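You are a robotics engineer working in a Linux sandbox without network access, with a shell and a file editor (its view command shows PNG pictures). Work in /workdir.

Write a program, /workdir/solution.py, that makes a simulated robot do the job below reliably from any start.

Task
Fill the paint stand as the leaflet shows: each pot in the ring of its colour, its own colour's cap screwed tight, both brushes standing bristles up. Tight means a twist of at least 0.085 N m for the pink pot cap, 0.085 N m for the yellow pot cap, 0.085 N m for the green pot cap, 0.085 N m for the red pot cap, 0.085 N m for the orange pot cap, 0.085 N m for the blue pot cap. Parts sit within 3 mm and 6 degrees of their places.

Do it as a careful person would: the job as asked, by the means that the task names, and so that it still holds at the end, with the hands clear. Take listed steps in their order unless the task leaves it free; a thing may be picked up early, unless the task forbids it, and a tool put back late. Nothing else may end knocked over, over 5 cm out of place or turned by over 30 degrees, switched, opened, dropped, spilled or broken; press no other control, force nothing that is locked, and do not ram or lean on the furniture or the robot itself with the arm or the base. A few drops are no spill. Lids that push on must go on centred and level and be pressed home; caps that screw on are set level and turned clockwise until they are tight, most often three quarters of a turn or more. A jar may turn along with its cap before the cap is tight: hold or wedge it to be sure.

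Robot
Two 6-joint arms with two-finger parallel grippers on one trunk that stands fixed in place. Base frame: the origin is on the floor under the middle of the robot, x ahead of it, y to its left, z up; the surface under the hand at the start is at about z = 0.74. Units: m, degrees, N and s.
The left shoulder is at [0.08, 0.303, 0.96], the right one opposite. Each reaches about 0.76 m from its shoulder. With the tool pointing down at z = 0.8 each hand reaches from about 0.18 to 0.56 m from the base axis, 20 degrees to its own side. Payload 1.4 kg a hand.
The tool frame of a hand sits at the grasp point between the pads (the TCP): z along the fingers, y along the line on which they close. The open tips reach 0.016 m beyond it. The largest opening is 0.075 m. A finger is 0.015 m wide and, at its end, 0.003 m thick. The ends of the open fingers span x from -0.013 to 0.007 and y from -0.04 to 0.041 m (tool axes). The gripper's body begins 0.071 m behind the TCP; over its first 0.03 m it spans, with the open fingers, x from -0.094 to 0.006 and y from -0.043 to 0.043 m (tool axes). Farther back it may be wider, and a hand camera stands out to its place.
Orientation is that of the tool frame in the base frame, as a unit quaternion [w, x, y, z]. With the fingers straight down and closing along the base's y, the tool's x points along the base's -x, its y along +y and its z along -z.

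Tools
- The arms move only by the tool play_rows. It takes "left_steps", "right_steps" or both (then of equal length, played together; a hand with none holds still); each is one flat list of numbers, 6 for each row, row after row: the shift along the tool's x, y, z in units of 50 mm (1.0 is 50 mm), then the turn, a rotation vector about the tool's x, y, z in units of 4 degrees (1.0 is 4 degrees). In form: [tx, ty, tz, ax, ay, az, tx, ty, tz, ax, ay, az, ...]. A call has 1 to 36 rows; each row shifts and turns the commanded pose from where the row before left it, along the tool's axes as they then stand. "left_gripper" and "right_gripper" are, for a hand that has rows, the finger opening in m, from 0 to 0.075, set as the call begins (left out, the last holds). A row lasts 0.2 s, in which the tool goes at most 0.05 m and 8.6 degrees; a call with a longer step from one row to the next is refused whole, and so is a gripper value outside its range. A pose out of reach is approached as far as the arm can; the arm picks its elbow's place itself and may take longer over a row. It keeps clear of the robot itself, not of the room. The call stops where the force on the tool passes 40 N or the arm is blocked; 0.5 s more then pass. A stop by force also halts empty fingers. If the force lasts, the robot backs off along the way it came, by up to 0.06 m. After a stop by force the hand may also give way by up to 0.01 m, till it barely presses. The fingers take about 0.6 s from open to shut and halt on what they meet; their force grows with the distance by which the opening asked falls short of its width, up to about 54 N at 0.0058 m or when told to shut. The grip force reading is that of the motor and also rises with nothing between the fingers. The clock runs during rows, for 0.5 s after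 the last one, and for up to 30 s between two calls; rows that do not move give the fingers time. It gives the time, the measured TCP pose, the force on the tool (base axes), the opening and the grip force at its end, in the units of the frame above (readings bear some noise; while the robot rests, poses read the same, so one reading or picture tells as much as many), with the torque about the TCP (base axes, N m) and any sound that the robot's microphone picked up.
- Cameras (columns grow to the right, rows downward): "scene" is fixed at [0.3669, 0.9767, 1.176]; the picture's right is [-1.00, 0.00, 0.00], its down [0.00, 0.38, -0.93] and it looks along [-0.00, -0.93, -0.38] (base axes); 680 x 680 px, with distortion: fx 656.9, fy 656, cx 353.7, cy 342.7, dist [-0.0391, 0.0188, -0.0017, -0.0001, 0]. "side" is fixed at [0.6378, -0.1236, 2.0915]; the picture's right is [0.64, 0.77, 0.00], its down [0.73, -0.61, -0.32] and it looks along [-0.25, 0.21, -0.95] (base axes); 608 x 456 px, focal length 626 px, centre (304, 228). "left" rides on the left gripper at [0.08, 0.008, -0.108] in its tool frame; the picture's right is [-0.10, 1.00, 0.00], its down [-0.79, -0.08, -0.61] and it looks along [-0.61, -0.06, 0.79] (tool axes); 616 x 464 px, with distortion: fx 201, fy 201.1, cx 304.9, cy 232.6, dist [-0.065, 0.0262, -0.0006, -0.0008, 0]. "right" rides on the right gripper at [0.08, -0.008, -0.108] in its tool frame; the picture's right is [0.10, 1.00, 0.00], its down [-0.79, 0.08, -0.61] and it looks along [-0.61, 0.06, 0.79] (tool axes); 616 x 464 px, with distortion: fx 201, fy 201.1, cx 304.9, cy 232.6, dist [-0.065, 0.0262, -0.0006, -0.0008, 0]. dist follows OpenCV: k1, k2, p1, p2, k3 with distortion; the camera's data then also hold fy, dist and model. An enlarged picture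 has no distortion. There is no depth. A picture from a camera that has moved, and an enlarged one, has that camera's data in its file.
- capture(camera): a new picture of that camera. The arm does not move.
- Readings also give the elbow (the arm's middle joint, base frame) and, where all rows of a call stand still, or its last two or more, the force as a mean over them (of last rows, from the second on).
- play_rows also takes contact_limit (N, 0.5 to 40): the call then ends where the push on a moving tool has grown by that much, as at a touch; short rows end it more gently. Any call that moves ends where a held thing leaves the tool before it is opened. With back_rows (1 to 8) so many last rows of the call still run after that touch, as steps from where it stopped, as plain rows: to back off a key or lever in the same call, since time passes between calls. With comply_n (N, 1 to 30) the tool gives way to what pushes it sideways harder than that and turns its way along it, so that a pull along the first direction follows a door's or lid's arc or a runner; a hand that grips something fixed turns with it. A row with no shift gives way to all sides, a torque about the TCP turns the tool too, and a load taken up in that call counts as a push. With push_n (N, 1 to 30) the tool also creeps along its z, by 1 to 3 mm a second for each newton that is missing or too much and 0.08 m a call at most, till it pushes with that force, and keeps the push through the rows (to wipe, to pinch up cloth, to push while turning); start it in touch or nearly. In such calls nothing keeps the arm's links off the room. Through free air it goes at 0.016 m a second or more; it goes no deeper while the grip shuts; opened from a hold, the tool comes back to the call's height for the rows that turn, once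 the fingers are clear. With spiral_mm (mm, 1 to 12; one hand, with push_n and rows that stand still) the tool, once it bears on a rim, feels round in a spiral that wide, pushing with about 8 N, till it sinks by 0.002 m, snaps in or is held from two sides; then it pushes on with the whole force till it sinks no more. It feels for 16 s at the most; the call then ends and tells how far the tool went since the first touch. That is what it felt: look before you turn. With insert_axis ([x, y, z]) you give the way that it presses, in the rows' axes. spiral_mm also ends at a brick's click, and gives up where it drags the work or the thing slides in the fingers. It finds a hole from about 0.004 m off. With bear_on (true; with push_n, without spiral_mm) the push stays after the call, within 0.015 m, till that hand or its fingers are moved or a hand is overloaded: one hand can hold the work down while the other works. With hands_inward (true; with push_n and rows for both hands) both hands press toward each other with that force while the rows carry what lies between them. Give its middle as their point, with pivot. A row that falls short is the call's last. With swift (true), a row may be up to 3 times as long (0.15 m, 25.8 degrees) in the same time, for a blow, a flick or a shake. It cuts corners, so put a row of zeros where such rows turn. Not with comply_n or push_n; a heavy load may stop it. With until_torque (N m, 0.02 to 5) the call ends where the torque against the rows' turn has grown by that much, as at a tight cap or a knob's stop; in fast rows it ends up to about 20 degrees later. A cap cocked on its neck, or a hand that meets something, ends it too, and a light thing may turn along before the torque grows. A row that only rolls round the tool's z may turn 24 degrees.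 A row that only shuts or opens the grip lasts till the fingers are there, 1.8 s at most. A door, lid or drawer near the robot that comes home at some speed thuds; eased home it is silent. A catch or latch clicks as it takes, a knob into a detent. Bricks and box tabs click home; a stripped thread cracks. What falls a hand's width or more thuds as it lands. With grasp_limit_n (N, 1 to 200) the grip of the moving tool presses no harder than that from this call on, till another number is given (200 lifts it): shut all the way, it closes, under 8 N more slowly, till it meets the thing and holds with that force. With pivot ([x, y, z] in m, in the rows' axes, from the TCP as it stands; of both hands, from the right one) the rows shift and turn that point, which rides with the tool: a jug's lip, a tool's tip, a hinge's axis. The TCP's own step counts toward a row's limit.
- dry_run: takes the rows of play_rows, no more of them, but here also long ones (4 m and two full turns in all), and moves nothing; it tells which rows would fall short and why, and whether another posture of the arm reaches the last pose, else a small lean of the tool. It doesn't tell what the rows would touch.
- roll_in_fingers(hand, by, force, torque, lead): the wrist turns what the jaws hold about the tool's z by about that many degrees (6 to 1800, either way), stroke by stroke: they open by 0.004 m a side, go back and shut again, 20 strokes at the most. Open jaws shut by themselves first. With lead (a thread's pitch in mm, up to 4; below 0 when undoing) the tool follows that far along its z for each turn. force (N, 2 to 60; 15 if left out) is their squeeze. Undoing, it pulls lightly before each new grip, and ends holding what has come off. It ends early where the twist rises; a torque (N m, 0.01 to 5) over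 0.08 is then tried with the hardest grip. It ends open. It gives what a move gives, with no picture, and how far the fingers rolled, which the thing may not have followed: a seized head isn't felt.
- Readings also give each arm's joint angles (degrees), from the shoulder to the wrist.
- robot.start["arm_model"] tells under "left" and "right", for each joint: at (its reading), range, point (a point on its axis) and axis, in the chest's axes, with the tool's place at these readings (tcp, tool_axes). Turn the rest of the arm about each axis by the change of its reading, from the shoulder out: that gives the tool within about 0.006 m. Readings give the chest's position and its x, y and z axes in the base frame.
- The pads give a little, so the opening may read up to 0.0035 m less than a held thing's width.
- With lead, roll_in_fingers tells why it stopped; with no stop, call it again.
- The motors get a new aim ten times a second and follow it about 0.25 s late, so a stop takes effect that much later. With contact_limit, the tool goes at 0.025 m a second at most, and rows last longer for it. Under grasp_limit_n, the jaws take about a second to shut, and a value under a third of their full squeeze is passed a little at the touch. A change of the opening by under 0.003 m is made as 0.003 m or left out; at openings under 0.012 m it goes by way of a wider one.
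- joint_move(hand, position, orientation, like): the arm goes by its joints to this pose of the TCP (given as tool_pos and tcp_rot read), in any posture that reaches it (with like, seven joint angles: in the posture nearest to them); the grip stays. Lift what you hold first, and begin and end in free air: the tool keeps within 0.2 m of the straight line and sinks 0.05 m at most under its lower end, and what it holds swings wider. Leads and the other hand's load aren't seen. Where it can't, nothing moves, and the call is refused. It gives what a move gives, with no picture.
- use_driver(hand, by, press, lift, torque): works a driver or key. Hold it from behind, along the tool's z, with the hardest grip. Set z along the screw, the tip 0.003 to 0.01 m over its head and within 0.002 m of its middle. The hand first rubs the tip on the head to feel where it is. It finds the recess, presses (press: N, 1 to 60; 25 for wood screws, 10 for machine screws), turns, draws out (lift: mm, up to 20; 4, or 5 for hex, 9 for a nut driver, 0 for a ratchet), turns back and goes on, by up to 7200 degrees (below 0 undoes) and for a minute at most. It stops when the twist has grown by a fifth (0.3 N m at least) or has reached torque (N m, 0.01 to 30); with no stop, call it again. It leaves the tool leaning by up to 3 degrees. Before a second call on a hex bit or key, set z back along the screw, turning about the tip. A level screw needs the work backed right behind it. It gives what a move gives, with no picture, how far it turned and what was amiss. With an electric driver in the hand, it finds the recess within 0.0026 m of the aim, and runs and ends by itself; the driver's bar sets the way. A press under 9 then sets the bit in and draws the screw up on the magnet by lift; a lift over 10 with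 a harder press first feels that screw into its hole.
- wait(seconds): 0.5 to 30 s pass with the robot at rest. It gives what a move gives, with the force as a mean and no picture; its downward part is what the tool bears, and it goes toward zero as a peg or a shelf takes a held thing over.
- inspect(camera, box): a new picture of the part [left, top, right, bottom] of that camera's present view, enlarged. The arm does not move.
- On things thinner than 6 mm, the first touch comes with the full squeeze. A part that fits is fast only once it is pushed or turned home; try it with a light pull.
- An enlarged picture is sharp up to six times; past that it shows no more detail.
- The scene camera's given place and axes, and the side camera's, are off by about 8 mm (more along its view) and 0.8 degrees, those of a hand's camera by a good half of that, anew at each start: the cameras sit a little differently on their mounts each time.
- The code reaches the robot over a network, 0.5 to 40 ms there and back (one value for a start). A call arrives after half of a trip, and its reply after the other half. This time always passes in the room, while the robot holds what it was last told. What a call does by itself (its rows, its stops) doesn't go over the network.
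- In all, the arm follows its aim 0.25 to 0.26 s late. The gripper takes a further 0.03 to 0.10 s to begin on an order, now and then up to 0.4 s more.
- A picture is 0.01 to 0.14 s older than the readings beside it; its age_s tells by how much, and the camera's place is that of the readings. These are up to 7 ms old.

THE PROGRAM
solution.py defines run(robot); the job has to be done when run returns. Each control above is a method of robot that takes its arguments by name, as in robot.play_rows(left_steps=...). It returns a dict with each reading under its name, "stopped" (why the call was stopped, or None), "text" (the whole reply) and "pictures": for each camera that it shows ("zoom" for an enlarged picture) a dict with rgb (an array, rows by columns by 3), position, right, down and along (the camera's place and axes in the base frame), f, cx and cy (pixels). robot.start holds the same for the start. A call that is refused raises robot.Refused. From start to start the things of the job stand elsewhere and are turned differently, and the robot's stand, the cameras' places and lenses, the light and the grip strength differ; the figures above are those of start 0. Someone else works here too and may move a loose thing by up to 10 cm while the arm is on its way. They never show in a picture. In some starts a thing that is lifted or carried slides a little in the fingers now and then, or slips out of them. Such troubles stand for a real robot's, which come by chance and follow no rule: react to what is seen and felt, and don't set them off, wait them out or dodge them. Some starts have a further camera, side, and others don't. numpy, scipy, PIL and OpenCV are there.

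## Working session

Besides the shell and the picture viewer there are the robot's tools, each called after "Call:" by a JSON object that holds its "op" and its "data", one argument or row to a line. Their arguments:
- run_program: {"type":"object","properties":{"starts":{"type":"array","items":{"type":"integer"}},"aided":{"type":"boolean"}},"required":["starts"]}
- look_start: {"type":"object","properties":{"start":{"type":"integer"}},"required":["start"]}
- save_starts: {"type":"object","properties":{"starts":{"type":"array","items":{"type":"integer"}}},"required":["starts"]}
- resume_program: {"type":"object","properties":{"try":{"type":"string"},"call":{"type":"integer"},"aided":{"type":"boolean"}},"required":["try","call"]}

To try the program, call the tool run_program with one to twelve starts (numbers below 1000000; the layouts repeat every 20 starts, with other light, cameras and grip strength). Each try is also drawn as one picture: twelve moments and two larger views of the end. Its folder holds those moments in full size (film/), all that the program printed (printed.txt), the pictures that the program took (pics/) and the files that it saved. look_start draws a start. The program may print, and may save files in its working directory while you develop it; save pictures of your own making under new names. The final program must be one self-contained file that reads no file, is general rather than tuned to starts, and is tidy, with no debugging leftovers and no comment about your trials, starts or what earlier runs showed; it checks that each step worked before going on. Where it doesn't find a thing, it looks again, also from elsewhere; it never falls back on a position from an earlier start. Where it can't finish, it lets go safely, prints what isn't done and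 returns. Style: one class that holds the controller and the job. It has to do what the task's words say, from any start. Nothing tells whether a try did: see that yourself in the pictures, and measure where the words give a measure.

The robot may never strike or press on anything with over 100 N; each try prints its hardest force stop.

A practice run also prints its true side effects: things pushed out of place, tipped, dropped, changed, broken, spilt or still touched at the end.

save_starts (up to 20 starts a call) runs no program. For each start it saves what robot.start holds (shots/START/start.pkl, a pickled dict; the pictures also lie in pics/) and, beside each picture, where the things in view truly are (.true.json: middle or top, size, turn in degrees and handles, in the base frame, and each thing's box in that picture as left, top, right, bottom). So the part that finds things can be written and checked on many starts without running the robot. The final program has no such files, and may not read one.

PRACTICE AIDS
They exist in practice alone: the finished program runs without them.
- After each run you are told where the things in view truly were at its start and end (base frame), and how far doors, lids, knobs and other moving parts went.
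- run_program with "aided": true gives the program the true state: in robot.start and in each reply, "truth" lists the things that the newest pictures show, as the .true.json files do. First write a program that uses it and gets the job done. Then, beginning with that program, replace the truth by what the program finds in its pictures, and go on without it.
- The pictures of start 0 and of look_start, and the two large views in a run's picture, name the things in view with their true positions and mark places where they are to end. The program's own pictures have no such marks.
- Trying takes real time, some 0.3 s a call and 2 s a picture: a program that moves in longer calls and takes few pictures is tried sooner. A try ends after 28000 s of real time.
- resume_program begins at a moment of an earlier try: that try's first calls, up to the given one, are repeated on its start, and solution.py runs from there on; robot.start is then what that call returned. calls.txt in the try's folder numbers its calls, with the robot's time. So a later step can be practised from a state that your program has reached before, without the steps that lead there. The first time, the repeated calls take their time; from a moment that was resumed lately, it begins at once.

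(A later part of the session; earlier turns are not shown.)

```bash
cd /workdir && cat src/10_geometry.py src/20_vision.py
```

```text
"""Fills the paint stand in the leaflet's order: six pots, six caps, two brushes."""
from itertools import product
from types import SimpleNamespace

import cv2
import numpy as np
from scipy.linalg import block_diag
from scipy.ndimage import gaussian_filter1d
from scipy.optimize import differential_evolution, least_squares, linear_sum_assignment, minimize
from scipy.spatial.transform import Rotation

DEG = np.pi / 180
MM = 0.001
UP = np.array([0.0, 0.0, 1.0])
NO_FORCE = np.zeros(3)
HANDS = ("left", "right")
Setback = RuntimeError  # raised where a step did not work and has to be tried again

# The arms. Joints: base, shoulder, elbow, wrist pitch, wrist yaw, roll.
BASE = {"left": np.array([0.06, 0.3, 0.96]), "right": np.array([0.06, -0.3, 0.96])}
SHOULDER, UPPER_ARM, FOREARM, WRIST = 0.02, 0.264, np.array([0.245, 0.0, 0.06]), 0.074
WRIST_TO_TCP = np.array([-0.044, 0.0, -0.1663])
TOOL_DOWN = np.diag([-1.0, 1.0, -1.0])
JOINT_RANGE = np.array([[-148, 148], [-88, 118], [14, 175], [-88, 88], [-88, 88], [-118, 118]]) * DEG
JOINT_LAG = np.array([0.25, 0.55, 0.35, 0.25, 0.38, 0.28]) * DEG
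LEAST_ELBOW = 38 * DEG
BEAM_X, BEAM_Z = 0.175, 0.86
STIFFNESS = np.array([80.0, 80.0, 80.0, 10.0, 10.0, 10.0])
BACKLASH = np.r_[[0.07 * DEG] * 6, [0] * 6, [0.3 * MM] * 3, [0] * 3]

# The hands, in the tool's frame. Balls (x, y, z, radius) cover them; a finger's y counts from its pad.
TIP_CORNER = np.array([5.0, 1.5, 16.0]) * MM
PAD = np.array([-1.0, 0.0, 11.0]) * MM
FINGER_BALLS = np.array([[2, 2, 13, 3], [-4, 2, 13, 3], [1, 3, 3, 5], [-9, 3, 2, 5], [0, 5, -10, 7],
                         [-15, 5, -10, 7], [-2, 7, -25, 9], [-28, 7, -25, 9], [-5, 12, -48, 14],
                         [-50, 9, -45, 13], [-90, 9, -50, 13]]) * MM
BODY_BALLS = np.array([[85, 0, -115, 19], [50, 0, -115, 12], [15, 0, -115, 12], [-15, 0, -85, 25],
                       [-80, 0, -85, 28], [-44, 0, -130, 35]]) * MM

# The stand, in its own frame: the origin is the middle of its top.
TABLE_Z, TRAY_Z, TRAY_RIM_Z, STAND_Z = 0.74, 0.745, 0.76, 0.774
STAND_HALF = np.array([0.145, 0.075])
STAND_DOUBT, STAND_CREEP = np.array([0.05, 0.05, 0.3]), np.array([0.1 * MM, 0.1 * MM, 0.03 * DEG])
WELLS = {"green": (0.064, 0.034), "yellow": (0.0, 0.034), "pink": (-0.064, 0.034),
         "blue": (0.064, -0.034), "orange": (0.0, -0.034), "red": (-0.064, -0.034)}
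BRUSH_HOLES = ((0.122, 0.034), (-0.122, 0.034))
FREE_CORNERS = ((0.118, -0.042), (-0.118, -0.042))
RING_OUTER, RING_INNER, HOLE_RADIUS = 24.55 * MM, 18.1 * MM, 7.65 * MM
RING_HUE = {"pink": 47, "yellow": -87, "green": -162, "red": 10, "orange": -37, "blue": 114}

# The parts are round. Heights on them count from the middle of their foot.
LENGTH = {"pot": 0.036, "cap": 0.012, "brush": 0.136}
RADIUS = {"pot": 0.016, "cap": 0.016, "brush": 0.007}
OPENING = {"pot": 0.048, "cap": 0.046, "brush": 0.032}
SEAT = {"pot": -0.013, "cap": 0.014, "brush": -0.027}
RIM, THREAD_START, PITCH = 0.023, 0.017, 0.0025
HANDLE_GRIP, FERRULE_GRIP, BRUSH_REST_Z = 0.045, 0.098, 0.762

# How the hands work. An approach is the turn and tilt that a hand prefers; each setback brings on the next.
# A lookout is a distance from the arm's base, a turn inward and a tilt.
GRIP_FORCE, PRESS_FORCE, WEDGE_FORCE = 30, 26, 10
TIGHT, ROLL_FRICTION, LEAST_TURN, MOST_TURN = 0.085, 0.03, 450 * DEG, 900 * DEG
HOVER = 0.05 * UP
HOOK_TILT, HOOK_OFFSET = 5 * DEG, 3 * MM
APPROACHES = np.array([[0, 15], [30, 25], [-30, 8], [-30, 25], [30, 8], [55, 15], [-55, 15]]) * DEG
LOOKOUTS = ((0.25, 0, -8), (0.42, 0, 10), (0.42, 30, 10), (0.26, 35, -8), (0.49, 5, 25), (0.49, 35, 25),
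            (0.38, -30, 10), (0.34, 65, 5))

# Each paint's range of hues and least saturation, and the lines on each part that pictures are matched with:
# (radius, height, which half) for circles, (radius, from height, to height) for sides, in millimetres.
PAINTS = {"green": (-175, -115, 0.3), "yellow": (-105, -73, 0.62), "orange": (-73, -22, 0.58), "red": (-22, 15, 0.42),
          "pink": (15, 43, 0.4), "purple": (38, 75, 0.3), "blue": (85, 140, 0.27)}
WOOD = np.array([0.18, -0.29])
CIRCLES = {"pot": ((14.35, 35.5, "far"), (16.1, 19.05, "near"), (15.7, 4.55, "near")),
           "cap": ((11.3, 12.0, "whole"), (14.95, 11.5, "far"), (15.6, 0.3, "near")),
           "brush": ((5.5, 0.0, "near"), (6.2, 88.0, "band"))}
ROUGHLY = np.array([10, 10, 6])
SIDES = {"pot": (14.35, 34, 35), "cap": (15.68, 1, 9), "brush": (7.0, 4, 72)}

# A fallen pot or cap is matched as a cylinder of this radius and half length. Its surface has three zones, with
# borders that count along its profile from the edge of its foot, and with shares of paint, black, white and other.
CYLINDERS = {"pot": (0.0143, 0.017), "cap": (0.0157, 0.006)}
BORDERS = {"pot": (0.003, 0.0175), "cap": (-0.0017, 0.0164)}
SHARES = {"pot": ((0.7, 0.07, 0.15, 0.08), (0.35, 0.15, 0.42, 0.08), (0.87, 0.03, 0.06, 0.04)),
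          "cap": ((0.7, 0.12, 0.08, 0.1), (0.02, 0.85, 0.07, 0.06), (0.45, 0.08, 0.42, 0.05))}
LEANS = ((0, 63 * DEG), (80 * DEG, 100 * DEG), (150 * DEG, np.pi))
LEVEL = np.cos(12 * DEG)


# ---------------------------------------------------------------- geometry

def rot_x(a):
    c, s = np.cos(a), np.sin(a)
    return np.array([[1, 0, 0], [0, c, -s], [0, s, c]])


def rot_y(a):
    c, s = np.cos(a), np.sin(a)
    return np.array([[c, 0, s], [0, 1, 0], [-s, 0, c]])


def rot_z(a):
    c, s = np.cos(a), np.sin(a)
    return np.array([[c, -s, 0], [s, c, 0], [0, 0, 1]])


def rot(vector):
    return cv2.Rodrigues(np.asarray(vector, float))[0]


def rotvec(matrix):
    return Rotation.from_matrix(matrix).as_rotvec()


def norm(v):
    return np.linalg.norm(v, axis=-1)


def unit(v):
    return v / (norm(v)[..., None] + 1e-12)


def wrap(angle):
    return (angle + np.pi) % (2 * np.pi) - np.pi


def align(a, b):
    """The smallest rotation that takes the direction a to the direction b."""
    axis = np.cross(a, b)
    return rot(unit(axis) * np.arctan2(norm(axis), a @ b))


def tool(heading, tilt):
    """Fingers closing level, facing along heading, tilted forward from straight down."""
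    return rot_z(heading) @ rot_y(-tilt) @ TOOL_DOWN


def grasp_pose(foot, axis, height, tilt, heading):
    """The tool's pose with the pads at this height on a part, tilted from the part's axis."""
    R = align(UP, axis) @ tool(heading, tilt) if axis[2] > -0.9 else align(-UP, axis) @ tool(heading, tilt - np.pi)
    return foot + height * axis - R @ PAD, R


def grasps(kind):
    """The grasps that suit a kind of part: the pads' height on it and the tool's tilt."""
    if kind == "brush":
        return [(FERRULE_GRIP, tilt) for tilt in np.arange(45, 76, 5) * DEG]
    lowest = 0.016 if kind == "pot" else 0.001
    return [(lowest + 0.005 * np.cos(tilt) + 0.007 * np.sin(tilt), tilt) for tilt in np.arange(0, 56, 5) * DEG]


def grasps_from_above(part):
    """The grasps that take a part as it lies, to pass it on."""
    lean = np.arccos(part.axis[2])
    heights = {"brush": (HANDLE_GRIP, FERRULE_GRIP), "cap": (0.005,), "pot": (0.009 if lean > LEANS[0][1] else 0.015,)}
    return list(product(heights[part.kind], np.add.outer([lean, -lean], np.arange(-10, 41, 5) * DEG).ravel()))


def level_headings(axis, near):
    """The headings at which the fingers close level on a part with this axis, the nearest first."""
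    if abs(axis[2]) > LEVEL:
        headings = near + np.arange(-180, 180, 10) * DEG
    else:
        headings = np.arctan2(axis[1], axis[0]) + np.array([0, np.pi])
    return sorted(headings, key=lambda heading: abs(wrap(heading - near)))


def facing(direction):
    return np.array([np.cos(direction), np.sin(direction), 0.0])


def other(hand):
    return HANDS[1 - HANDS.index(hand)]


def bearing(hand, point):
    return np.arctan2(point[1] - BASE[hand][1], point[0] - BASE[hand][0])


def forward(hand, q):
    """The tool's place and axes, with a point on each joint's axis and that axis."""
    turret = rot_z(q[0])
    shoulder = BASE[hand] + turret[:, 0] * SHOULDER
    elbow = shoulder + (turret @ rot_y(q[1]))[:, 2] * UPPER_ARM
    knuckle = elbow + turret @ rot_y(q[1] + q[2] - np.pi / 2) @ FOREARM
    pitched = turret @ rot_y(q[1] + q[2] + q[3] - np.pi)
    wrist = knuckle - pitched[:, 2] * WRIST
    flange = pitched @ rot_x(q[4]) @ rot_z(q[5])
    points = np.array([BASE[hand], shoulder, elbow, knuckle, wrist, wrist])
    axes = np.array([UP, turret[:, 1], turret[:, 1], turret[:, 1], pitched[:, 0], flange[:, 2]])
    return wrist + flange @ WRIST_TO_TCP, flange @ TOOL_DOWN, points, axes


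def jacobian(hand, q, offset=np.zeros(3)):
    """How the joints move and turn a point that rides with the tool."""
    p, R, points, axes = forward(hand, q)
    return np.vstack([np.cross(axes, p + R @ offset - points).T, axes.T])


def inverse(hand, p, R, margin=0.0):
    """The joint angles for a tool pose, or None where the arm cannot take it."""
    flange = R @ TOOL_DOWN
    w = p - flange @ WRIST_TO_TCP - BASE[hand]
    turret = np.arctan2(w[1], w[0])
    n = rot_z(-turret) @ flange
    pitch = np.arctan2(n[0, 2], n[2, 2])
    out, up = np.hypot(w[0], w[1]) + WRIST * np.sin(pitch) - SHOULDER, w[2] + WRIST * np.cos(pitch)
    fore = np.hypot(FOREARM[0], FOREARM[2])
    cosine = (out ** 2 + up ** 2 - UPPER_ARM ** 2 - fore ** 2) / (2 * UPPER_ARM * fore)
    if abs(cosine) > 1:
        return None
    bend = np.arccos(cosine)
    shoulder = np.arctan2(out, up) - np.arctan2(fore * np.sin(bend), UPPER_ARM + fore * cosine)
    elbow = bend + np.arctan2(FOREARM[2], FOREARM[0])
    q = np.array([turret, shoulder, elbow, pitch + np.pi - shoulder - elbow,
                  -np.arcsin(np.clip(n[1, 2], -1, 1)), np.arctan2(n[1, 0], n[1, 1])])
    inside = (q > JOINT_RANGE[:, 0] + margin) & (q < JOINT_RANGE[:, 1] - margin)
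    return q if inside.all() else None


def joint_steps(hand, start, end):
    """Even steps from one set of joint angles to another, one for each row."""
    way = norm(forward(hand, end)[0] - forward(hand, start)[0])
    count = int(np.ceil(max(way / 0.03, np.abs(end - start).max() / (6 * DEG)) - 0.02))
    return [start + (end - start) * (step + 1) / count for step in range(count)]


def weight_torques(hand, q):
    """Roughly what the arm's weight asks of each joint, less its usual value (N m)."""
    _, R, points, axes = forward(hand, q)
    centres = np.vstack([(points[1:4] + points[2:5]) / 2, points[4] + R[:, 2] * 0.06])
    moments = np.cross(centres[None] - points[:, None], -9.8 * UP) @ axes[:, :, None]
    masses = np.array([[0, 0, 0, 0], [1.2, 1, 0.45, 1], [0, 1, 0.45, 1], [0, 0, 0.45, 1],
                       [0, 0, 0, 1], [0, 0, 0, 0]])
    return (masses * moments[..., 0]).sum(1) - [0, 9.5, 5, 0.4, 0, 0]


def bent_pose(hand, q, errors):
    """Where the fingers truly are, given joint zeros, sag and a fixed offset of the hand."""
    p, R = forward(hand, q + errors[:6] + errors[6:12] * weight_torques(hand, q))[:2]
    return p + R @ errors[12:15], R @ rot(errors[15:18])


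def hand_balls(p, R, opening):
    """Balls that cover both fingers and then the rest of the hand."""
    finger = FINGER_BALLS + [0, opening / 2, 0, 0]
    balls = np.vstack([finger, finger * [1, -1, 1, 1], BODY_BALLS])
    return np.c_[p + balls[:, :3] @ R.T, balls[:, 3]]


def make_part(kind, colour, place):
    """A part's record. It lies at foot and axis, or sits at held_foot and held_axis in the frame of a hand.

    home is its place in the stand's frame, and spot is where it is there, once it has been put in."""
    return SimpleNamespace(kind=kind, colour=colour, name=f"{colour} {kind}", home=np.r_[place, SEAT[kind]],
                           foot=None, axis=UP, hand=None, held_foot=None, held_axis=None,
                           lean=2 * DEG, onward=[], spot=None, misses=0, tight=kind != "cap", done=False)


def distance_to_part(points, kind, foot, axis):
    along = (points - foot) @ axis
    beside = norm(points - foot - along[:, None] * axis) - RADIUS[kind]
    beyond = np.abs(along - LENGTH[kind] / 2) - LENGTH[kind] / 2
    return np.hypot(np.maximum(beside, 0), np.maximum(beyond, 0))


def read_pose(reply, hand):
    w, x, y, z = reply[hand + "_tcp_rot"]
    return np.array(reply[hand + "_tool_pos"], float), Rotation.from_quat([x, y, z, w]).as_matrix()


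def read_joints(reply, hand):
    """The joint readings, sharpened by the finer reading of the tool's pose."""
    q = (np.array(reply[hand + "_joint angles"])[[0, 1, 3, 4, 5, 6]] - [0, 0, 0, 0, 90, 0]) * DEG
    q *= [-1, 1, 1, 1, 1, 1] if hand == "left" else [1, 1, 1, 1, -1, -1]
    (p, R), (p0, R0) = read_pose(reply, hand), forward(hand, q)[:2]
    weights = np.repeat([1 / (0.08 * MM), 1 / (0.06 * DEG)], 3)
    rows = np.vstack([jacobian(hand, q) * weights[:, None], np.eye(6) / (0.035 * DEG)])
    misses = np.r_[np.r_[p - p0, rotvec(R @ R0.T)] * weights, np.zeros(6)]
    return q + np.linalg.lstsq(rows, misses, rcond=None)[0]


# ---------------------------------------------------------------- pictures

def make_view(picture, p, R, cast):
    """A picture with its lens, its colour cast and the best known place and axes of its camera."""
    return SimpleNamespace(rgb=picture["rgb"].astype(np.float32), p=p, R=R, cast=cast,
                           f=np.array([picture["f"], picture.get("fy", picture["f"])]),
                           centre=np.array([picture["cx"], picture["cy"]]) - 0.5,
                           dist=np.array(picture.get("dist", np.zeros(5)))[:4])


def pixels(view, points):
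    """Pixels of points that are given in the camera's frame."""
    depth = np.maximum(points[..., 2], 1e-3)
    x, y = np.clip(points[..., 0] / depth, -4, 4), np.clip(points[..., 1] / depth, -4, 4)
    k1, k2, p1, p2 = view.dist
    r2 = x * x + y * y
    gain = 1 + k1 * r2 + k2 * r2 * r2
    return np.stack([x * gain + 2 * p1 * x * y + p2 * (r2 + 2 * x * x),
                     y * gain + p1 * (r2 + 2 * y * y) + 2 * p2 * x * y], -1) * view.f + view.centre


def project(view, points):
    return pixels(view, (points - view.p) @ view.R)


def sample(view, uv):
    """The colours at these pixels; black outside the picture."""
    grid = uv.astype(np.float32).reshape(-1, uv.shape[-2], 2)
    return cv2.remap(view.rgb, grid, None, cv2.INTER_LINEAR).reshape(*uv.shape[:-1], 3)


def chroma(rgb):
    """Red and blue over green, as logarithms: brightness drops out, a colour cast is a shift."""
    level = np.log(rgb + 8.0)
    return np.stack([level[..., 0] - level[..., 1], level[..., 2] - level[..., 1]], -1)


def wood_chroma(rgb, cast):
    """The tint of the wood among these colours."""
    rgb = rgb.reshape(-1, 3)[::7]
    tints, wood = chroma(rgb[rgb[:, 1] > 60]), WOOD + cast
    for radius in (0.13, 0.1, 0.07):
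        near = tints[norm(tints - wood) < radius]
        if len(near) > 100:
            wood = np.median(near, 0)
    return wood


def along_hue(tints, degrees):
    """How far tints go along a hue, and how far they lie beside it."""
    c, s = np.cos(degrees * DEG), np.sin(degrees * DEG)
    return tints @ [c, s], np.abs(tints @ [-s, c])


def circle(count):
    angles = np.arange(count) * 2 * np.pi / count
    return np.stack([np.cos(angles), np.sin(angles), np.zeros(count)], 1)


def find_edges(view, uv, normals, reach, gap, fits):
    """Looks along each normal for the sharpest step whose two sides pass fits(before, after).

    reach and gap are in pixels. Gives each step's distance from uv, NaN where there is none."""
    count, index = len(uv), np.arange(61)[None]
    half = np.broadcast_to(reach + gap, count)[:, None]
    spacing = half / 30
    colours = sample(view, uv[:, None] + ((index - 30) * spacing)[..., None] * normals[:, None])
    side = np.maximum(np.round(np.broadcast_to(gap, count)[:, None] / spacing).astype(int), 1)
    rows = np.arange(count)[:, None]
    before, after = colours[rows, np.clip(index - side, 0, 60)], colours[rows, np.clip(index + side, 0, 60)]
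    valid = fits(before, after) & (index >= side) & (index <= 60 - side)
    valid &= (before.max(-1) > 0) & (after.max(-1) > 0)
    strength = norm(gaussian_filter1d(colours, 1.5, axis=1, order=1)) * valid
    best = strength.argmax(1)[:, None]
    a, b = before[rows, best], after[rows, best]
    share = ((colours - b) * (a - b)).sum(-1) / (((a - b) ** 2).sum(-1) + 1)
    offset = best - side - 30.5 + (share * (np.abs(index - best) <= side)).sum(1, keepdims=True)
    return np.where(strength.max(1) > 0, (offset * spacing)[:, 0], np.nan)


def outline_normals(view, points, tangents, outward):
    """Pixels of outline points (camera frame), their outward normals and the pixels per metre."""
    uv = pixels(view, points)
    along = pixels(view, points + 1e-4 * tangents) - uv
    normals = unit(np.stack([along[:, 1], -along[:, 0]], 1))
    scale = (normals * (pixels(view, points + 1e-4 * outward) - uv)).sum(1) / 1e-4
    return uv, normals * np.sign(scale)[:, None], np.abs(scale)


def ring_mask(rgb, wood, colour):
    along, beside = along_hue(chroma(rgb) - wood, RING_HUE[colour])
    return (along > (0.45 if colour == "blue" else 0.28)) & (beside < 0.45 * along) & (rgb.max(-1) > 45)


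def ring_scores(rgb, wood, colour, step):
    """For a picture of the stand's plane: how much each place looks like that ring's middle."""
    size = int(0.03 / step)
    radius = np.hypot(*np.mgrid[-size:size + 1, -size:size + 1]) * step
    band = (radius > RING_INNER) & (radius < RING_OUTER)
    rest = (radius < RING_INNER - 3 * MM) | ((radius > RING_OUTER + 2 * MM) & (radius < 0.03))
    kernel = (band / band.sum() - rest / rest.sum()).astype(np.float32)
    mask = ring_mask(rgb, wood, colour).astype(np.float32)
    return cv2.filter2D(mask, -1, kernel, borderType=cv2.BORDER_CONSTANT)


def spot_stand(view):
    """The stand's rough place (x, y, turn) and how well its rings match, from any view."""
    step = 2.5 * MM
    xs, ys = np.arange(0.15, 0.85, step), np.arange(-0.4, 0.45, step)
    grid = np.stack([*np.meshgrid(xs, ys), np.full((len(ys), len(xs)), STAND_Z)], -1)
    rgb = sample(view, project(view, grid))
    wood = wood_chroma(rgb, view.cast)
    scores = {colour: cv2.dilate(np.maximum(ring_scores(rgb, wood, colour, step), 0), np.ones((7, 7)))
              for colour in WELLS}
    best = (0.0, None)
    for turn in np.arange(0, 360, 4) * DEG:
        total = 0
        for colour, well in WELLS.items():
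            shift = np.c_[np.eye(2), -rot_z(turn)[:2, :2] @ well / step]
            total = total + cv2.warpAffine(scores[colour], shift, (len(xs), len(ys)))
        total = cv2.GaussianBlur(total, (0, 0), 1.5)
        row, column = np.unravel_index(total.argmax(), total.shape)
        if total[row, column] > best[0]:
            best = (total[row, column], np.array([xs[column], ys[row], turn]))
    return best


def match_rings(view, R, t, wood):
    """Shifts the stand's pose in the camera's frame till the rings lie on their colours."""
    step = 2 * MM
    x, y = np.meshgrid(np.arange(-70, 71) * step, np.arange(-55, 56) * step)
    grid = np.stack([x, y, 0 * x], -1)
    uv = pixels(view, grid @ R.T + t)
    rgb, model, seen = sample(view, uv), [], []
    for colour, (wx, wy) in WELLS.items():
        scores = ring_scores(rgb, wood, colour, step) * (np.hypot(x - wx, y - wy) < 0.035)
        peak = np.unravel_index(scores.argmax(), scores.shape)
        if scores[peak] > 0.25:
            model.append([wx, wy, 0])
            seen.append(uv[peak])
    if len(model) < 2:
        return R, t

    def misses(d):
        off = pixels(view, model @ (rot(d[:3]) @ R).T + t + d[3:]) - seen
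        return np.r_[off.ravel() * 150 / view.f[0], d[:3] / 0.04, d[3:] / 0.01]

    d = least_squares(misses, np.zeros(6), loss="soft_l1").x
    return rot(d[:3]) @ R, t + d[3:]


def ring_edges(view, R, t, reach, wood):
    """Points of the rings' and holes' edges: in the stand's frame, in the picture, and their normals."""
    spokes, found = circle(48), []
    edges = [(colour, well, *edge) for colour, well in WELLS.items()
             for edge in ((RING_OUTER, 1, 2 * MM), (RING_INNER, -1, MM))]
    for colour, middle, radius, sign, gap in edges + [(None, hole, HOLE_RADIUS, 1, MM) for hole in BRUSH_HOLES]:
        def fits(within, beyond):
            bare = (norm(chroma(beyond) - wood) < 0.27) & (beyond.min(-1) > 25)
            if colour:
                return bare & ring_mask(within, wood, colour) & (beyond.sum(-1) > 0.8 * within.sum(-1))
            return bare & (within.sum(-1) < 0.7 * beyond.sum(-1)) & (within[..., 2] < within[..., 1] + 3)

        model = np.r_[middle, 0] + radius * spokes
        points = model @ R.T + t
        uv, normals, scale = outline_normals(view, points, np.cross(UP, spokes) @ R.T, sign * spokes @ R.T)
        offset = find_edges(view, uv, normals, np.clip(reach * scale, 2, 40), np.clip(gap * scale, 1.2, 4), fits)
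        keep = ~np.isnan(offset) & (points[:, 2] > 0.02) & (scale > 330)
        found.append(np.c_[model, uv + (offset[:, None] + 0.35) * normals, normals][keep])
    return np.vstack(found)


def fit_stand(view, place, axes, rough):
    """The stand's pose in the camera's frame, with the fit's information matrix, or None."""
    R, t, wood = view.R.T @ axes, view.R.T @ (place - view.p), wood_chroma(view.rgb, view.cast)
    if rough:
        R, t = match_rings(view, R, t, wood)
    for reach, scale in ((8 * MM, 4.0), (4 * MM, 2.0), (2 * MM, 1.0), (MM, 0.5))[not rough:]:
        edges = ring_edges(view, R, t, reach, wood)
        if len(edges) < 28:
            return None

        def misses(d):
            off = pixels(view, edges[:, :3] @ (rot(d[:3]) @ R).T + t + d[3:]) - edges[:, 3:5]
            return np.r_[(off * edges[:, 5:]).sum(1), d[:3] / 0.05, d[3:] / 0.02]

        fit = least_squares(misses, np.zeros(6), loss="cauchy", f_scale=scale, x_scale=[1, 1, 1, 0.1, 0.1, 0.1])
        R, t = rot(fit.x[:3]) @ R, t + fit.x[3:]
    good = np.abs(fit.fun[:-6]) < 0.8
    if good.sum() < 28 or good.mean() < 0.55:
        return None
    return R, t, fit.jac.T @ fit.jac


def find_tip(view, guess, ahead):
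    """The pixel of a fingertip's end near the guess; ahead is the way that the finger points."""
    size = int(view.f[0] * 0.1)
    across = np.array([-ahead[1], ahead[0]])
    a, b = np.mgrid[-size:size + 1, -size:size + 1]
    rgb = cv2.GaussianBlur(sample(view, guess - a[..., None] * ahead + b[..., None] * across), (0, 0), 0.8)
    level = rgb.max(-1)
    dark = np.percentile(level[-size // 3:], 10)
    light = np.percentile(level[:size], 70)
    mask = cv2.morphologyEx((level < dark + 0.4 * (light - dark)).astype(np.uint8), cv2.MORPH_OPEN, np.ones((5, 5)))
    labels = cv2.connectedComponents(mask)[1]
    if light < 2 * dark or not labels[-1].any():
        return None
    finger = labels == np.bincount(labels[-1][labels[-1] > 0]).argmax()
    top, millimetre = finger.any(1).argmax(), view.f[0] / 145
    columns = np.nonzero(finger[top + 1:top + int(1.5 * millimetre)])[1]
    if top == 0 or not len(columns) or np.ptp(columns) > 6 * millimetre:
        return None
    return guess + (size - top + 0.5) * ahead + (columns.mean() - size) * across
```

```bash
cd /workdir && cat src/30_parts.py src/50_plan.py
```

```text
def paint_mask(rgb, cast, colour, strength=1.0):
    (low, high, least), tints = PAINTS[colour], chroma(rgb) - cast
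    hue = np.arctan2(tints[..., 1], tints[..., 0]) / DEG
    return (hue > low) & (hue < high) & (norm(tints) > least * strength)


def plan_view(view, height, centre, half, step):
    """The picture laid flat on a level plane: the plane's points and their colours."""
    offsets = np.arange(-half, half, step)
    x, y = np.meshgrid(centre[0] + offsets, centre[1] + offsets)
    grid = np.stack([x, y, np.full_like(x, height)], -1)
    ahead = ((grid - view.p) @ view.R)[..., 2:] > 0.02
    return grid, sample(view, project(view, grid)) * ahead


def ring_mean(mask, inner, outer, step, weight=None):
    """For each pixel, the mean of a mask over a ring round it; weight is a function of the direction."""
    size = int(outer / step) + 1
    y, x = np.mgrid[-size:size + 1, -size:size + 1] * step
    band = (np.hypot(x, y) >= inner) & (np.hypot(x, y) <= outer)
    kernel = band / band.sum() * (weight(np.arctan2(y, x)) if weight else 1)
    return cv2.filter2D(mask.astype(np.float32), -1, kernel.astype(np.float32), borderType=cv2.BORDER_CONSTANT)


def spot_upright(view, kind, colours, floor, centre, half):
    """For each colour, the best match for a pot or cap that stands at this height: score and foot."""
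    step = 1.25 * MM
    grid, rgb = plan_view(view, floor + LENGTH[kind], centre, half + 0.02, step)
    away, whole = unit((grid - view.p)[..., :2]), ring_mean(rgb.max(-1) > 0, 0, 0.018, step) > 0.97
    level, plain = rgb.max(-1) / np.percentile(view.rgb[::4, ::4].max(-1), 80), norm(chroma(rgb) - view.cast) < 0.5
    black, glare, found = plain & (level < 0.45), plain & (level > 0.3), {}
    for colour in colours:
        paint = paint_mask(rgb, view.cast, colour, 1.5 if kind == "pot" else 0.9)
        if kind == "pot":
            # The mouth is all paint, or glare within paint; beyond it and beside it there is none.
            mouth = (ring_mean(paint, 0.0095, 0.0135, step) + ring_mean(paint | glare, 0, 0.0095, step)) / 2
            beyond = [ring_mean(paint, 0.016, 0.02, step, weight) for weight in (None, np.cos, np.sin)]
            score = mouth - beyond[0] - beyond[1] * away[..., 0] - beyond[2] * away[..., 1]
        else:
            # A coloured and white label in a black rim.
            label = np.minimum(ring_mean(paint, 0, 0.0115, step) / 0.35, 1) * ring_mean(~black, 0, 0.0105, step)
            score = label * ring_mean(black, 0.0128, 0.015, step)
        peak = np.unravel_index((score * whole).argmax(), score.shape)
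        found[colour] = (score[peak] * whole[peak], grid[peak] - LENGTH[kind] * UP)
    return found


def spot_brushes(view, height, centre, half):
    """The foot and axis of each brush that lies at this height."""
    step = 1.25 * MM
    grid, rgb = plan_view(view, height, centre, half, step)
    mask = cv2.morphologyEx(paint_mask(rgb, view.cast, "purple").astype(np.uint8), cv2.MORPH_OPEN, np.ones((3, 3)))
    count, labels = cv2.connectedComponents(mask)
    found = []
    for label in range(1, count):
        points = grid[labels == label]
        if not 700 < len(points) * (step / MM) ** 2 < 2500:
            continue
        middle = points.mean(0)
        axis, across = np.linalg.svd(points - middle, full_matrices=False)[2][:2]
        along = (points - middle) @ axis
        if not 0.07 < np.ptp(along) < 0.11 or np.ptp((points - middle) @ across) > 0.03:
            continue

        def stands_out(sign):
            """How clearly a ferrule and bristles show beyond this end of the handle."""
            line = middle + np.outer(sign * np.linspace(0.055, 0.085, 12), axis)
            strips = sample(view, project(view, line + np.array([-0.013, 0, 0.013])[:, None, None] * across))
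            contrast = norm(np.diff(np.log(strips + 8), axis=0)).min(0)
            return np.mean(contrast * (strips.max(-1) > 0).all(0))

        butt, tip = sorted((1, -1), key=stands_out)
        if stands_out(tip) > max(0.17, 1.5 * stands_out(butt)):
            found.append((middle - 0.044 * tip * axis, tip * axis))
    return found


def outline(kind, foot, axis):
    """A part's lines as seen from the origin: its frame, then rows of (point, tangent, outward, line)."""
    toward = unit(axis * (foot @ axis) - foot)
    frame = np.c_[toward, np.cross(axis, toward), axis]
    radius, low, high = np.array(SIDES[kind]) * MM
    grazing = np.arccos(min(radius / (-foot @ toward), 0.95))
    rows = []
    for index, (r, height, half) in enumerate(CIRCLES[kind]):
        spokes = circle(56)
        near = spokes[:, 0] > np.cos(grazing)
        spokes = spokes[{"whole": near | ~near, "far": ~near}.get(half, near)]
        outward = spokes * (half != "band") + UP * {"whole": 0, "near": -1}.get(half, 1)
        rows.append(np.c_[(r * spokes + height * UP) * MM, np.cross(UP, spokes), unit(outward), np.full(len(spokes), index)])
    for side in (facing(grazing), facing(-grazing)):
        rows.append([np.r_[radius * side + height * UP, UP, side, -1]
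                     for height in np.linspace(low, high, int((high - low) / (2 * MM)) + 2)])
    return frame, np.vstack(rows)


def edge_test(view, kind, colour, lines):
    """Tells from the colours inside and outside whether a step is one of these lines of a part."""
    line = lines[:, None]

    def fits(inside, outside):
        ratio = (inside.max(-1) + 6) / (outside.max(-1) + 6)
        plain_inside, plain_outside = (norm(chroma(rgb) - view.cast) < 0.5 for rgb in (inside, outside))
        if kind == "cap":
            return np.where(line == 0, (ratio > 1.3) & plain_outside, plain_inside & (ratio < 0.65))
        painted, bare = paint_mask(inside, view.cast, colour), ~paint_mask(outside, view.cast, colour)
        if kind == "brush":
            return painted & bare
        # A pot's lines: its rim, the coloured band on its label, and the lower end of its label or paint.
        change = chroma(inside) - chroma(outside)
        along, beside = along_hue(change, np.mean(PAINTS[colour][:2]))
        band = (along > np.maximum(0.2, beside)) & plain_outside & (ratio < 1.3)
        lettering = (ratio > 1.5) | (ratio < 0.6) & (norm(change) < 0.1)
        return np.select([line == 1, line == 2], [band, ~lettering & (norm(inside - outside) > 10)],
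                         (painted | (ratio < 0.5)) & bare)
    return fits


def match_lines(view, kind, colour, foot, axis, slack, lean, hidden, reaches):
    """Draws a part's lines onto the edges in a picture, looking less far round them at each pass.

    Gives the count of points that match (0 if the main lines do not), the foot and the axis."""
    guess, upright = (foot - view.p) @ view.R, axis @ view.R
    d, sideways = np.zeros(5), outline(kind, guess, upright)[0][:, :2]
    for reach in reaches:
        turn = rot(sideways @ d[3:])
        frame, rows = outline(kind, guess + d[:3], turn @ upright)
        rows = rows[rows[:, 2] >= hidden]
        points, tangents, outward = (rows[:, first:first + 3] @ frame.T for first in (0, 3, 6))
        uv, normals, density = outline_normals(view, guess + d[:3] + points, tangents, outward)
        sharpness = view.f[0] / norm(guess + d[:3] + points)
        gap = np.clip(0.7 * MM * np.maximum(density, 0.4 * sharpness), 1.2, 5)
        offset = find_edges(view, uv, normals, np.maximum(reach * sharpness, 1.5), gap, edge_test(view, kind, colour, rows[:, 9]))
        seen = ~np.isnan(offset)
        if seen.sum() < 15:
            return 0, foot, axis
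        model, found = points[seen] @ turn, (uv + offset[:, None] * normals)[seen]

        def misses(d):
            off = pixels(view, guess + d[:3] + model @ rot(sideways @ d[3:]).T) - found
            return (off * normals[seen]).sum(1) / sharpness[seen]

        def costs(d):
            relative = misses(d) / (0.22 * reach)
            return np.r_[0.35 * np.sign(relative) * np.sqrt(np.log1p(relative ** 2)), view.R @ d[:3] / slack, d[3:] / lean]

        d = least_squares(costs, d, x_scale=[MM, MM, MM, DEG, DEG]).x
    good = np.zeros(len(rows), bool)
    good[seen] = np.abs(misses(d)) < np.maximum(0.35 * MM, 0.8 / sharpness[seen])
    view.dbgs = getattr(view, "dbgs", []) + [(rows, uv, normals, offset, sharpness, good, seen, misses(d))]  #DBG
    shares = {line: good[rows[:, 9] == line].mean() for line in set(rows[:, 9])}
    sound = shares[-1 if kind == "brush" else 0] > 0.45 and (kind != "pot" or hidden or shares[1] + shares[2] > 0.4)
    return good.sum() * sound, view.p + view.R @ (guess + d[:3]), view.R @ rot(sideways @ d[3:]) @ upright


def fit_part(view, kind, colour, foot, axis, slack, lean, hidden=0.0):
    """A part's foot and axis as a picture shows them, from a guess, or None.

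    slack is how far the foot may be off along the base's axes, lean how far the axis may be,
    and hidden how deep the part stands in a hole."""
    reaches = np.array([10, 6, 3, 1.5, 0.8]) * MM
    fits = [match_lines(view, kind, colour, foot, axis, slack, lean, hidden, reaches[first:]) for first in (2, 1, 0)]
    count, foot, axis = max(fits, key=lambda fit: fit[0])
    return (foot, axis) if count else None


def colour_classes(view, points, colour, well, filled):
    """What shows at these points: 0 this paint, 1 black, 2 white or grey, 3 something else, 4 nothing that tells.

    The paint of the ring round this well tells nothing, nor that of its pot, if it is filled."""
    rgb, rays = sample(view, project(view, points)), points - view.p
    level, tint = rgb.max(-1) / np.percentile(view.rgb[::4, ::4].max(-1), 80), norm(chroma(rgb) - view.cast)
    off = [norm(view.p + rays * (middle[2] - view.p[2]) / rays[..., 2:] - middle)
           for middle in well + np.outer([0, RIM / 2, RIM], UP)]
    known = (off[0] > RING_INNER - MM) & (off[0] < RING_OUTER + 2 * MM) | filled & (np.min(off, 0) < RING_INNER)
    paint = paint_mask(rgb, view.cast, colour)
    return np.select([(level == 0) | paint & known, paint, (level < 0.45) & (tint < 0.5), tint < 0.22], [4, 0, 1, 2], 3)


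def zones_met(kind, rays, middles, axes):
    """For cylinders with these middles and axes, the zone that each ray from the origin meets first; 3 for none."""
    radius, half = CYLINDERS[kind]
    rise, level = axes @ rays.T + 1e-9, (middles * axes).sum(1)[:, None]
    a, b, c = 1 - rise ** 2 + 1e-8, middles @ rays.T - level * rise, norm(middles)[:, None] ** 2 - level ** 2
    chord = np.sqrt(np.maximum(b * b - a * (c - radius ** 2), 0)) / a
    entry = np.maximum(b / a - chord, level / rise - half / np.abs(rise))
    met = entry < np.minimum(b / a + chord, level / rise + half / np.abs(rise))
    height, inward = entry * rise - level, radius - np.sqrt(np.abs(c - 2 * b * entry + a * entry ** 2))
    return np.where(met, np.digitize(half + height + np.sign(height) * inward, BORDERS[kind]), 3)


def fit_fallen(view, kind, colour, well, guess, flatness):
    """The best match for a pot or cap in any posture, with its middle near the guess: score, foot and axis.

    flatness is what a match loses if the part neither stands nor lies flat."""
    offsets = np.arange(-24, 25) * 1.5 * MM
    plane = np.array([(x, y, 0) for x in offsets for y in offsets])
    points = guess + plane @ align(-UP, unit(guess - view.p)).T
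    classes, rays = colour_classes(view, points, colour, well, kind == "cap"), unit(points - view.p)
    around = np.bincount(classes[norm(plane) > 0.03], minlength=5)[:4] + 1
    odds = np.pad(np.log(SHARES[kind] / (around / around.sum() + 0.05)), (0, 1))[:, classes]

    def unpack(x, y, z, lean, turn):
        way = guess - view.p + np.stack([x, y, 0 * z], -1)
        axis = np.stack([np.sin(lean) * np.cos(turn), np.sin(lean) * np.sin(turn), np.cos(lean)], -1)
        return way + way * (z / way[..., 2])[..., None], axis

    def cost(v):
        score = odds[zones_met(kind, rays, *unpack(*v)), np.arange(len(rays))].sum(1)
        return (v[2] / (2 * MM)) ** 2 + flatness * np.abs(np.sin(2 * v[3])) - score

    fits = [differential_evolution(cost, [(-0.015, 0.015), (-0.015, 0.015), (-0.025, 0.025), leans, (-4, 4)], seed=0,
                                   popsize=10, maxiter=40, tol=0.002, polish=False, vectorized=True, updating="deferred")
            for leans in LEANS]
    best = min(fits, key=lambda fit: fit.fun)
    middle, axis = unpack(*best.x)
    if abs(axis[2]) > LEVEL:
        axis = np.sign(axis[2]) * UP
    return -best.fun, view.p + middle - axis * LENGTH[kind] / 2, axis

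    # ------------------------------------------------------------ finding

    def lookouts(self, hand):
        """Takes a hand from one place with a wide view to the next, and gives its heading at each."""
        for radius, turn, tilt in LOOKOUTS:
            heading = -np.sign(BASE[hand][1]) * turn * DEG
            self.travel(hand, BASE[hand] + radius * facing(heading) - 0.02 * UP, tool(heading, tilt * DEG))
            yield heading

    def find_stand(self):
        """Looks round till the stand's rings are seen, and then at them with each free hand from several sides."""
        free = [hand for hand in HANDS if not self.load(hand)]
        state, doubt = self.state, block_diag(self.doubt[:36, :36], np.diag(STAND_DOUBT ** 2))
        for hand in HANDS:
            if not self.parked[hand]:
                self.park(hand)
        for hand in free:
            for _ in self.lookouts(hand):
                score, place = spot_stand(self.look(hand))
                print("STAND", hand, score, place)  #DBG
                if score > 1.2:
                    self.state, self.doubt = np.r_[state[:36], place], doubt
                    self.stand_found = self.sight(hand, rough=True)
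                    if self.stand_found and all(map(self.study_stand, sorted(free, key=lambda each: each != hand))):
                        return
                    self.state, self.stand_found = state, False
        raise Setback("the stand is not found")

    def study_stand(self, hand):
        seen, toward = 0, bearing(hand, self.stand()[0])
        for turn, tilt, height in ((0, 15, 0.13), (45, 25, 0.1), (-45, 25, 0.1), (0, 38, 0.1), (20, 5, 0.12)):
            R = tool(toward + turn * DEG, tilt * DEG)
            for back in np.arange(0.03, 0.3, 0.01):
                p = self.on_stand((0, 0), height) - back * facing(toward)
                if self.joints_for(hand, p, R, 24 * DEG) is not None:
                    self.travel(hand, p, R)
                    seen += self.sight(hand, rough=True)
                    break
        return seen >= 2

    def notice(self, hand, centre, half, wanted=None):
        """Notes the loose parts that an enlarged picture of a place shows, and gives them.
        A wanted pot or cap that does not stand there is looked for in any posture."""
        view, noticed = self.look(hand, centre + half * circle(8)), []
        loose = [part for part in self.parts if not part.hand and part.spot is None]
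        matches = []
        for kind, floor in product(("pot", "cap"), (TRAY_Z, STAND_Z)[:1 + self.over_stand(centre, half)]):
            parts = [part for part in loose if part.kind == kind]
            found = spot_upright(view, kind, [part.colour for part in parts], floor, centre, half)
            matches += [(*found[part.colour], part) for part in parts]
        for score, foot, part in sorted(matches, key=lambda match: -match[0]):
            alone = all(seen is not part and norm(seen.foot - foot) > 0.025 for seen in noticed)
            if score > 0.6 and alone and self.over_stand(foot) == (foot[2] > TRAY_RIM_Z):
                if fit_part(view, part.kind, part.colour, foot, UP, ROUGHLY * MM, 2 * DEG):
                    part.foot, part.axis = foot, UP
                    noticed.append(part)
        if wanted and wanted.kind != "brush" and not any(seen is wanted for seen in noticed):
            noticed += [wanted] * self.notice_fallen(view, wanted, centre, half)
        brushes = [part for part in loose if part.kind == "brush"]
        found = spot_brushes(view, BRUSH_REST_Z, centre, half + 0.05)
        ways = [[0.03 if part.foot is None else norm(part.foot - foot) for part in brushes] for foot, _ in found]
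        for row, column in zip(*linear_sum_assignment(np.reshape(ways, (len(found), len(brushes))))):
            brushes[column].foot, brushes[column].axis = found[row]
            noticed.append(brushes[column])
        print("NOTICE", self.robot.n, hand, [part.name for part in noticed])  #DBG
        return noticed

    def notice_fallen(self, view, part, centre, half):
        """Matches a pot or cap in any posture with the largest patches of its paint; tells whether it is found."""
        grid, well = plan_view(view, STAND_Z + 0.01, centre, half, 2 * MM)[0], self.on_stand(part.home, 0)
        paint = colour_classes(view, grid, part.colour, well, part.kind == "cap") == 0
        share = cv2.GaussianBlur(paint.astype(np.float32), (0, 0), 4)
        peaks = (share == cv2.dilate(share, np.ones((17, 17)))) & (share > 0.15)
        best = (250, None, None)
        for guess in grid[peaks][np.argsort(-share[peaks])][:3]:
            flatness = 30 if part.kind == "cap" or self.over_stand(guess) else 200
            if not self.over_stand(guess):
                ray = guess - view.p
                guess = view.p + ray * (TRAY_Z - 2 * MM + CYLINDERS[part.kind][1] - view.p[2]) / ray[2]
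            best = max(best, fit_fallen(view, part.kind, part.colour, well, guess, flatness), key=lambda fit: fit[0])
        if best[1] is not None:
            part.foot, part.axis = best[1:]
            print("FALLEN", self.robot.n, part.name, round(best[0]), np.round(part.foot + part.axis * LENGTH[part.kind] / 2, 3), np.round(part.axis, 2))  #DBG
        return best[1] is not None

    def search(self, hand, parts, wanted=None):
        """Looks round with a hand till the places of these parts are known."""
        for heading in self.lookouts(hand):
            ahead = np.r_[self.pose(hand)[0][:2], TRAY_Z] + 0.02 * facing(heading)
            for aside in (0, 0.14, -0.14):
                self.notice(hand, ahead + aside * facing(heading + np.pi / 2), 0.12, wanted)
                if all(part.foot is not None for part in parts):
                    return True
        return False

    # ------------------------------------------------------------ planning

    def stance(self, hand, part, foot, axis, grasp, swing=0.0):
        """The cheapest way to stand at a part with this grasp (height, tilt): cost and heading.

        swing is how far the hand has to turn to either side there."""
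        toward = bearing(hand, foot)
        best, (liked, tilt) = (np.inf, None), self.approach + [toward, 0]
        widest = (85 if abs(axis[2]) > LEVEL else 115) * DEG
        headings = [heading for heading in level_headings(axis, toward) if abs(wrap(heading - toward)) < widest]
        for heading in sorted(headings, key=lambda heading: abs(wrap(heading - liked))):
            fingers = grasp_pose(foot, axis, *grasp, heading)[1][:, 2]
            cost = abs(np.arctan2(fingers @ facing(heading), -fingers[2]) - tilt) / (12 * DEG)
            cost += abs(wrap(heading - liked)) / (40 * DEG)
            if cost > best[0]:
                continue
            elbow, gap = np.inf, np.inf
            if norm(foot - self.on_stand(part.home)) < 0.01:
                marks = self.marks_in_view(hand, *grasp_pose(foot + HOVER, axis, *grasp, heading))
                cost += (np.inf, 4, 2, 0)[min(marks, 3)]
            for turn, lift in ((0, 0), (0, 0.03), (0, 0.06)) + (((swing, 0), (-swing, 0)) if swing else ()):
                room = self.room(hand, part, *grasp_pose(foot + lift * UP, axis, *grasp, heading + turn))
                elbow, gap = np.minimum((elbow, gap), room)
                if gap <= 0:
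                    break
            else:
                cost += max(58 * DEG - elbow, 0) / (8 * DEG) + max(0.014 - gap, 0) / (3 * MM)
                best = (cost, heading) if cost < best[0] else best
        return best

    def marks_in_view(self, hand, p, R):
        """How many of the stand's rings and holes a hand has to steer by in this pose."""
        (offset, axes), lens = self.mount[hand], self.lens[hand]
        marks = np.array([self.on_stand(mark, 0) for mark in (*WELLS.values(), *BRUSH_HOLES)])
        uv = pixels(lens, (marks - p - R @ offset) @ R @ axes)
        return (np.abs(uv - lens.centre) < lens.centre - 15).all(1).sum()

    def room(self, hand, part, p, R):
        """The elbow's bend and the open hand's clearance in a pose at a part; zeros if it is out of reach."""
        q = self.joints_for(hand, p, R, 8 * DEG)
        if q is None or q[2] < LEAST_ELBOW or (p + R @ self.mount[hand][0])[0] < BEAM_X + 0.01:
            return 0.0, 0.0
        return q[2], self.clearance(hand, p, R, OPENING[part.kind], part)

    def stances(self, part, foot, axis, choice, swing=0.0):
        """Cost and heading for each hand and grasp that can work on a part at this place."""
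        found = {(hand, grasp): self.stance(hand, part, foot, axis, grasp, swing) for hand in HANDS for grasp in choice}
        return {way: stance for way, stance in found.items() if stance[1] is not None}

    def home_stances(self, part, choice):
        return self.stances(part, self.on_stand(part.home), UP, choice, 15 * DEG * (part.kind == "cap"))

    def best_stance(self, part, choice, swing=0.0):
        """The best hand, grasp and heading to work on a part in its place."""
        ways = self.stances(part, self.on_stand(part.spot), UP, choice, swing)
        if not ways:
            raise Setback(f"no hand reaches the {part.name}")
        (hand, grasp), (_, heading) = min(ways.items(), key=lambda way: way[1])
        return hand, grasp, heading

    def route(self, part):
        """The cheapest hand, grasp and heading to take a part with, and the stages on its way home:
        to be passed on to another grasp, or to be set down on a corner of the stand."""
        choice, upright = grasps(part.kind), part.axis[2] > LEVEL
        puts, takes = self.home_stances(part, choice), self.stances(part, part.foot, part.axis, choice)
        routes = [(takes[way][0] + puts[way][0], way, takes[way][1], []) for way in takes if way in puts]
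        endings = [(cost, way, []) for way, (cost, _) in puts.items()]
        parked = upright and part.foot[2] > STAND_Z - 0.008 and routes
        if part.kind != "brush" and not parked and not any(route[0] < 5 for route in routes):
            for corner in FREE_CORNERS:
                stops, stages = self.stances(part, self.on_stand(corner, 0), UP, choice), [("set down", corner)]
                rest = min([stops[way][0] + puts[way][0] for way in stops if way in puts], default=np.inf)
                endings += [(max(cost, rest) + 3, way, stages) for way, (cost, _) in stops.items()]
                routes += [(max(takes[way][0] + stops[way][0], rest) + 3, way, takes[way][1], stages)
                           for way in takes if way in stops]
        if not upright:
            choice = grasps_from_above(part)
            for (hand, grasp), (cost, heading) in self.stances(part, part.foot, part.axis, choice).items():
                between = [("pass", (HANDLE_GRIP, 90 * DEG))] * (grasp[0] == FERRULE_GRIP)
                cost += 7 + 3 * len(between)
                routes += [(cost + rest, (hand, grasp), heading, between + [("pass", way[1])] + stages)
                           for rest, way, stages in endings if (way[0] == hand) == bool(between)]
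        routes = [route for route in routes if route[0] < np.inf]
        if not routes:
            raise Setback(f"no hand can bring the {part.name} to its place")
        cost, (hand, grasp), heading, onward = min(routes, key=lambda route: route[0])
        print("ROUTE", part.name, round(cost, 1), hand, round(grasp[0], 3), round(grasp[1] / DEG), round(heading / DEG), [(a, np.round(b, 3)) for a, b in onward])  #DBG
        return hand, grasp, heading, onward

    def heading_at(self, part, foot, swing=0.0):
        """The best heading to bring a held part to this place with."""
        heading = self.stance(part.hand, part, foot, UP, self.held_grasp(part), swing)[1]
        if heading is None:
            raise Setback(f"the {part.hand} hand cannot bring the {part.name} to {np.round(foot, 3)}")
        return heading
```

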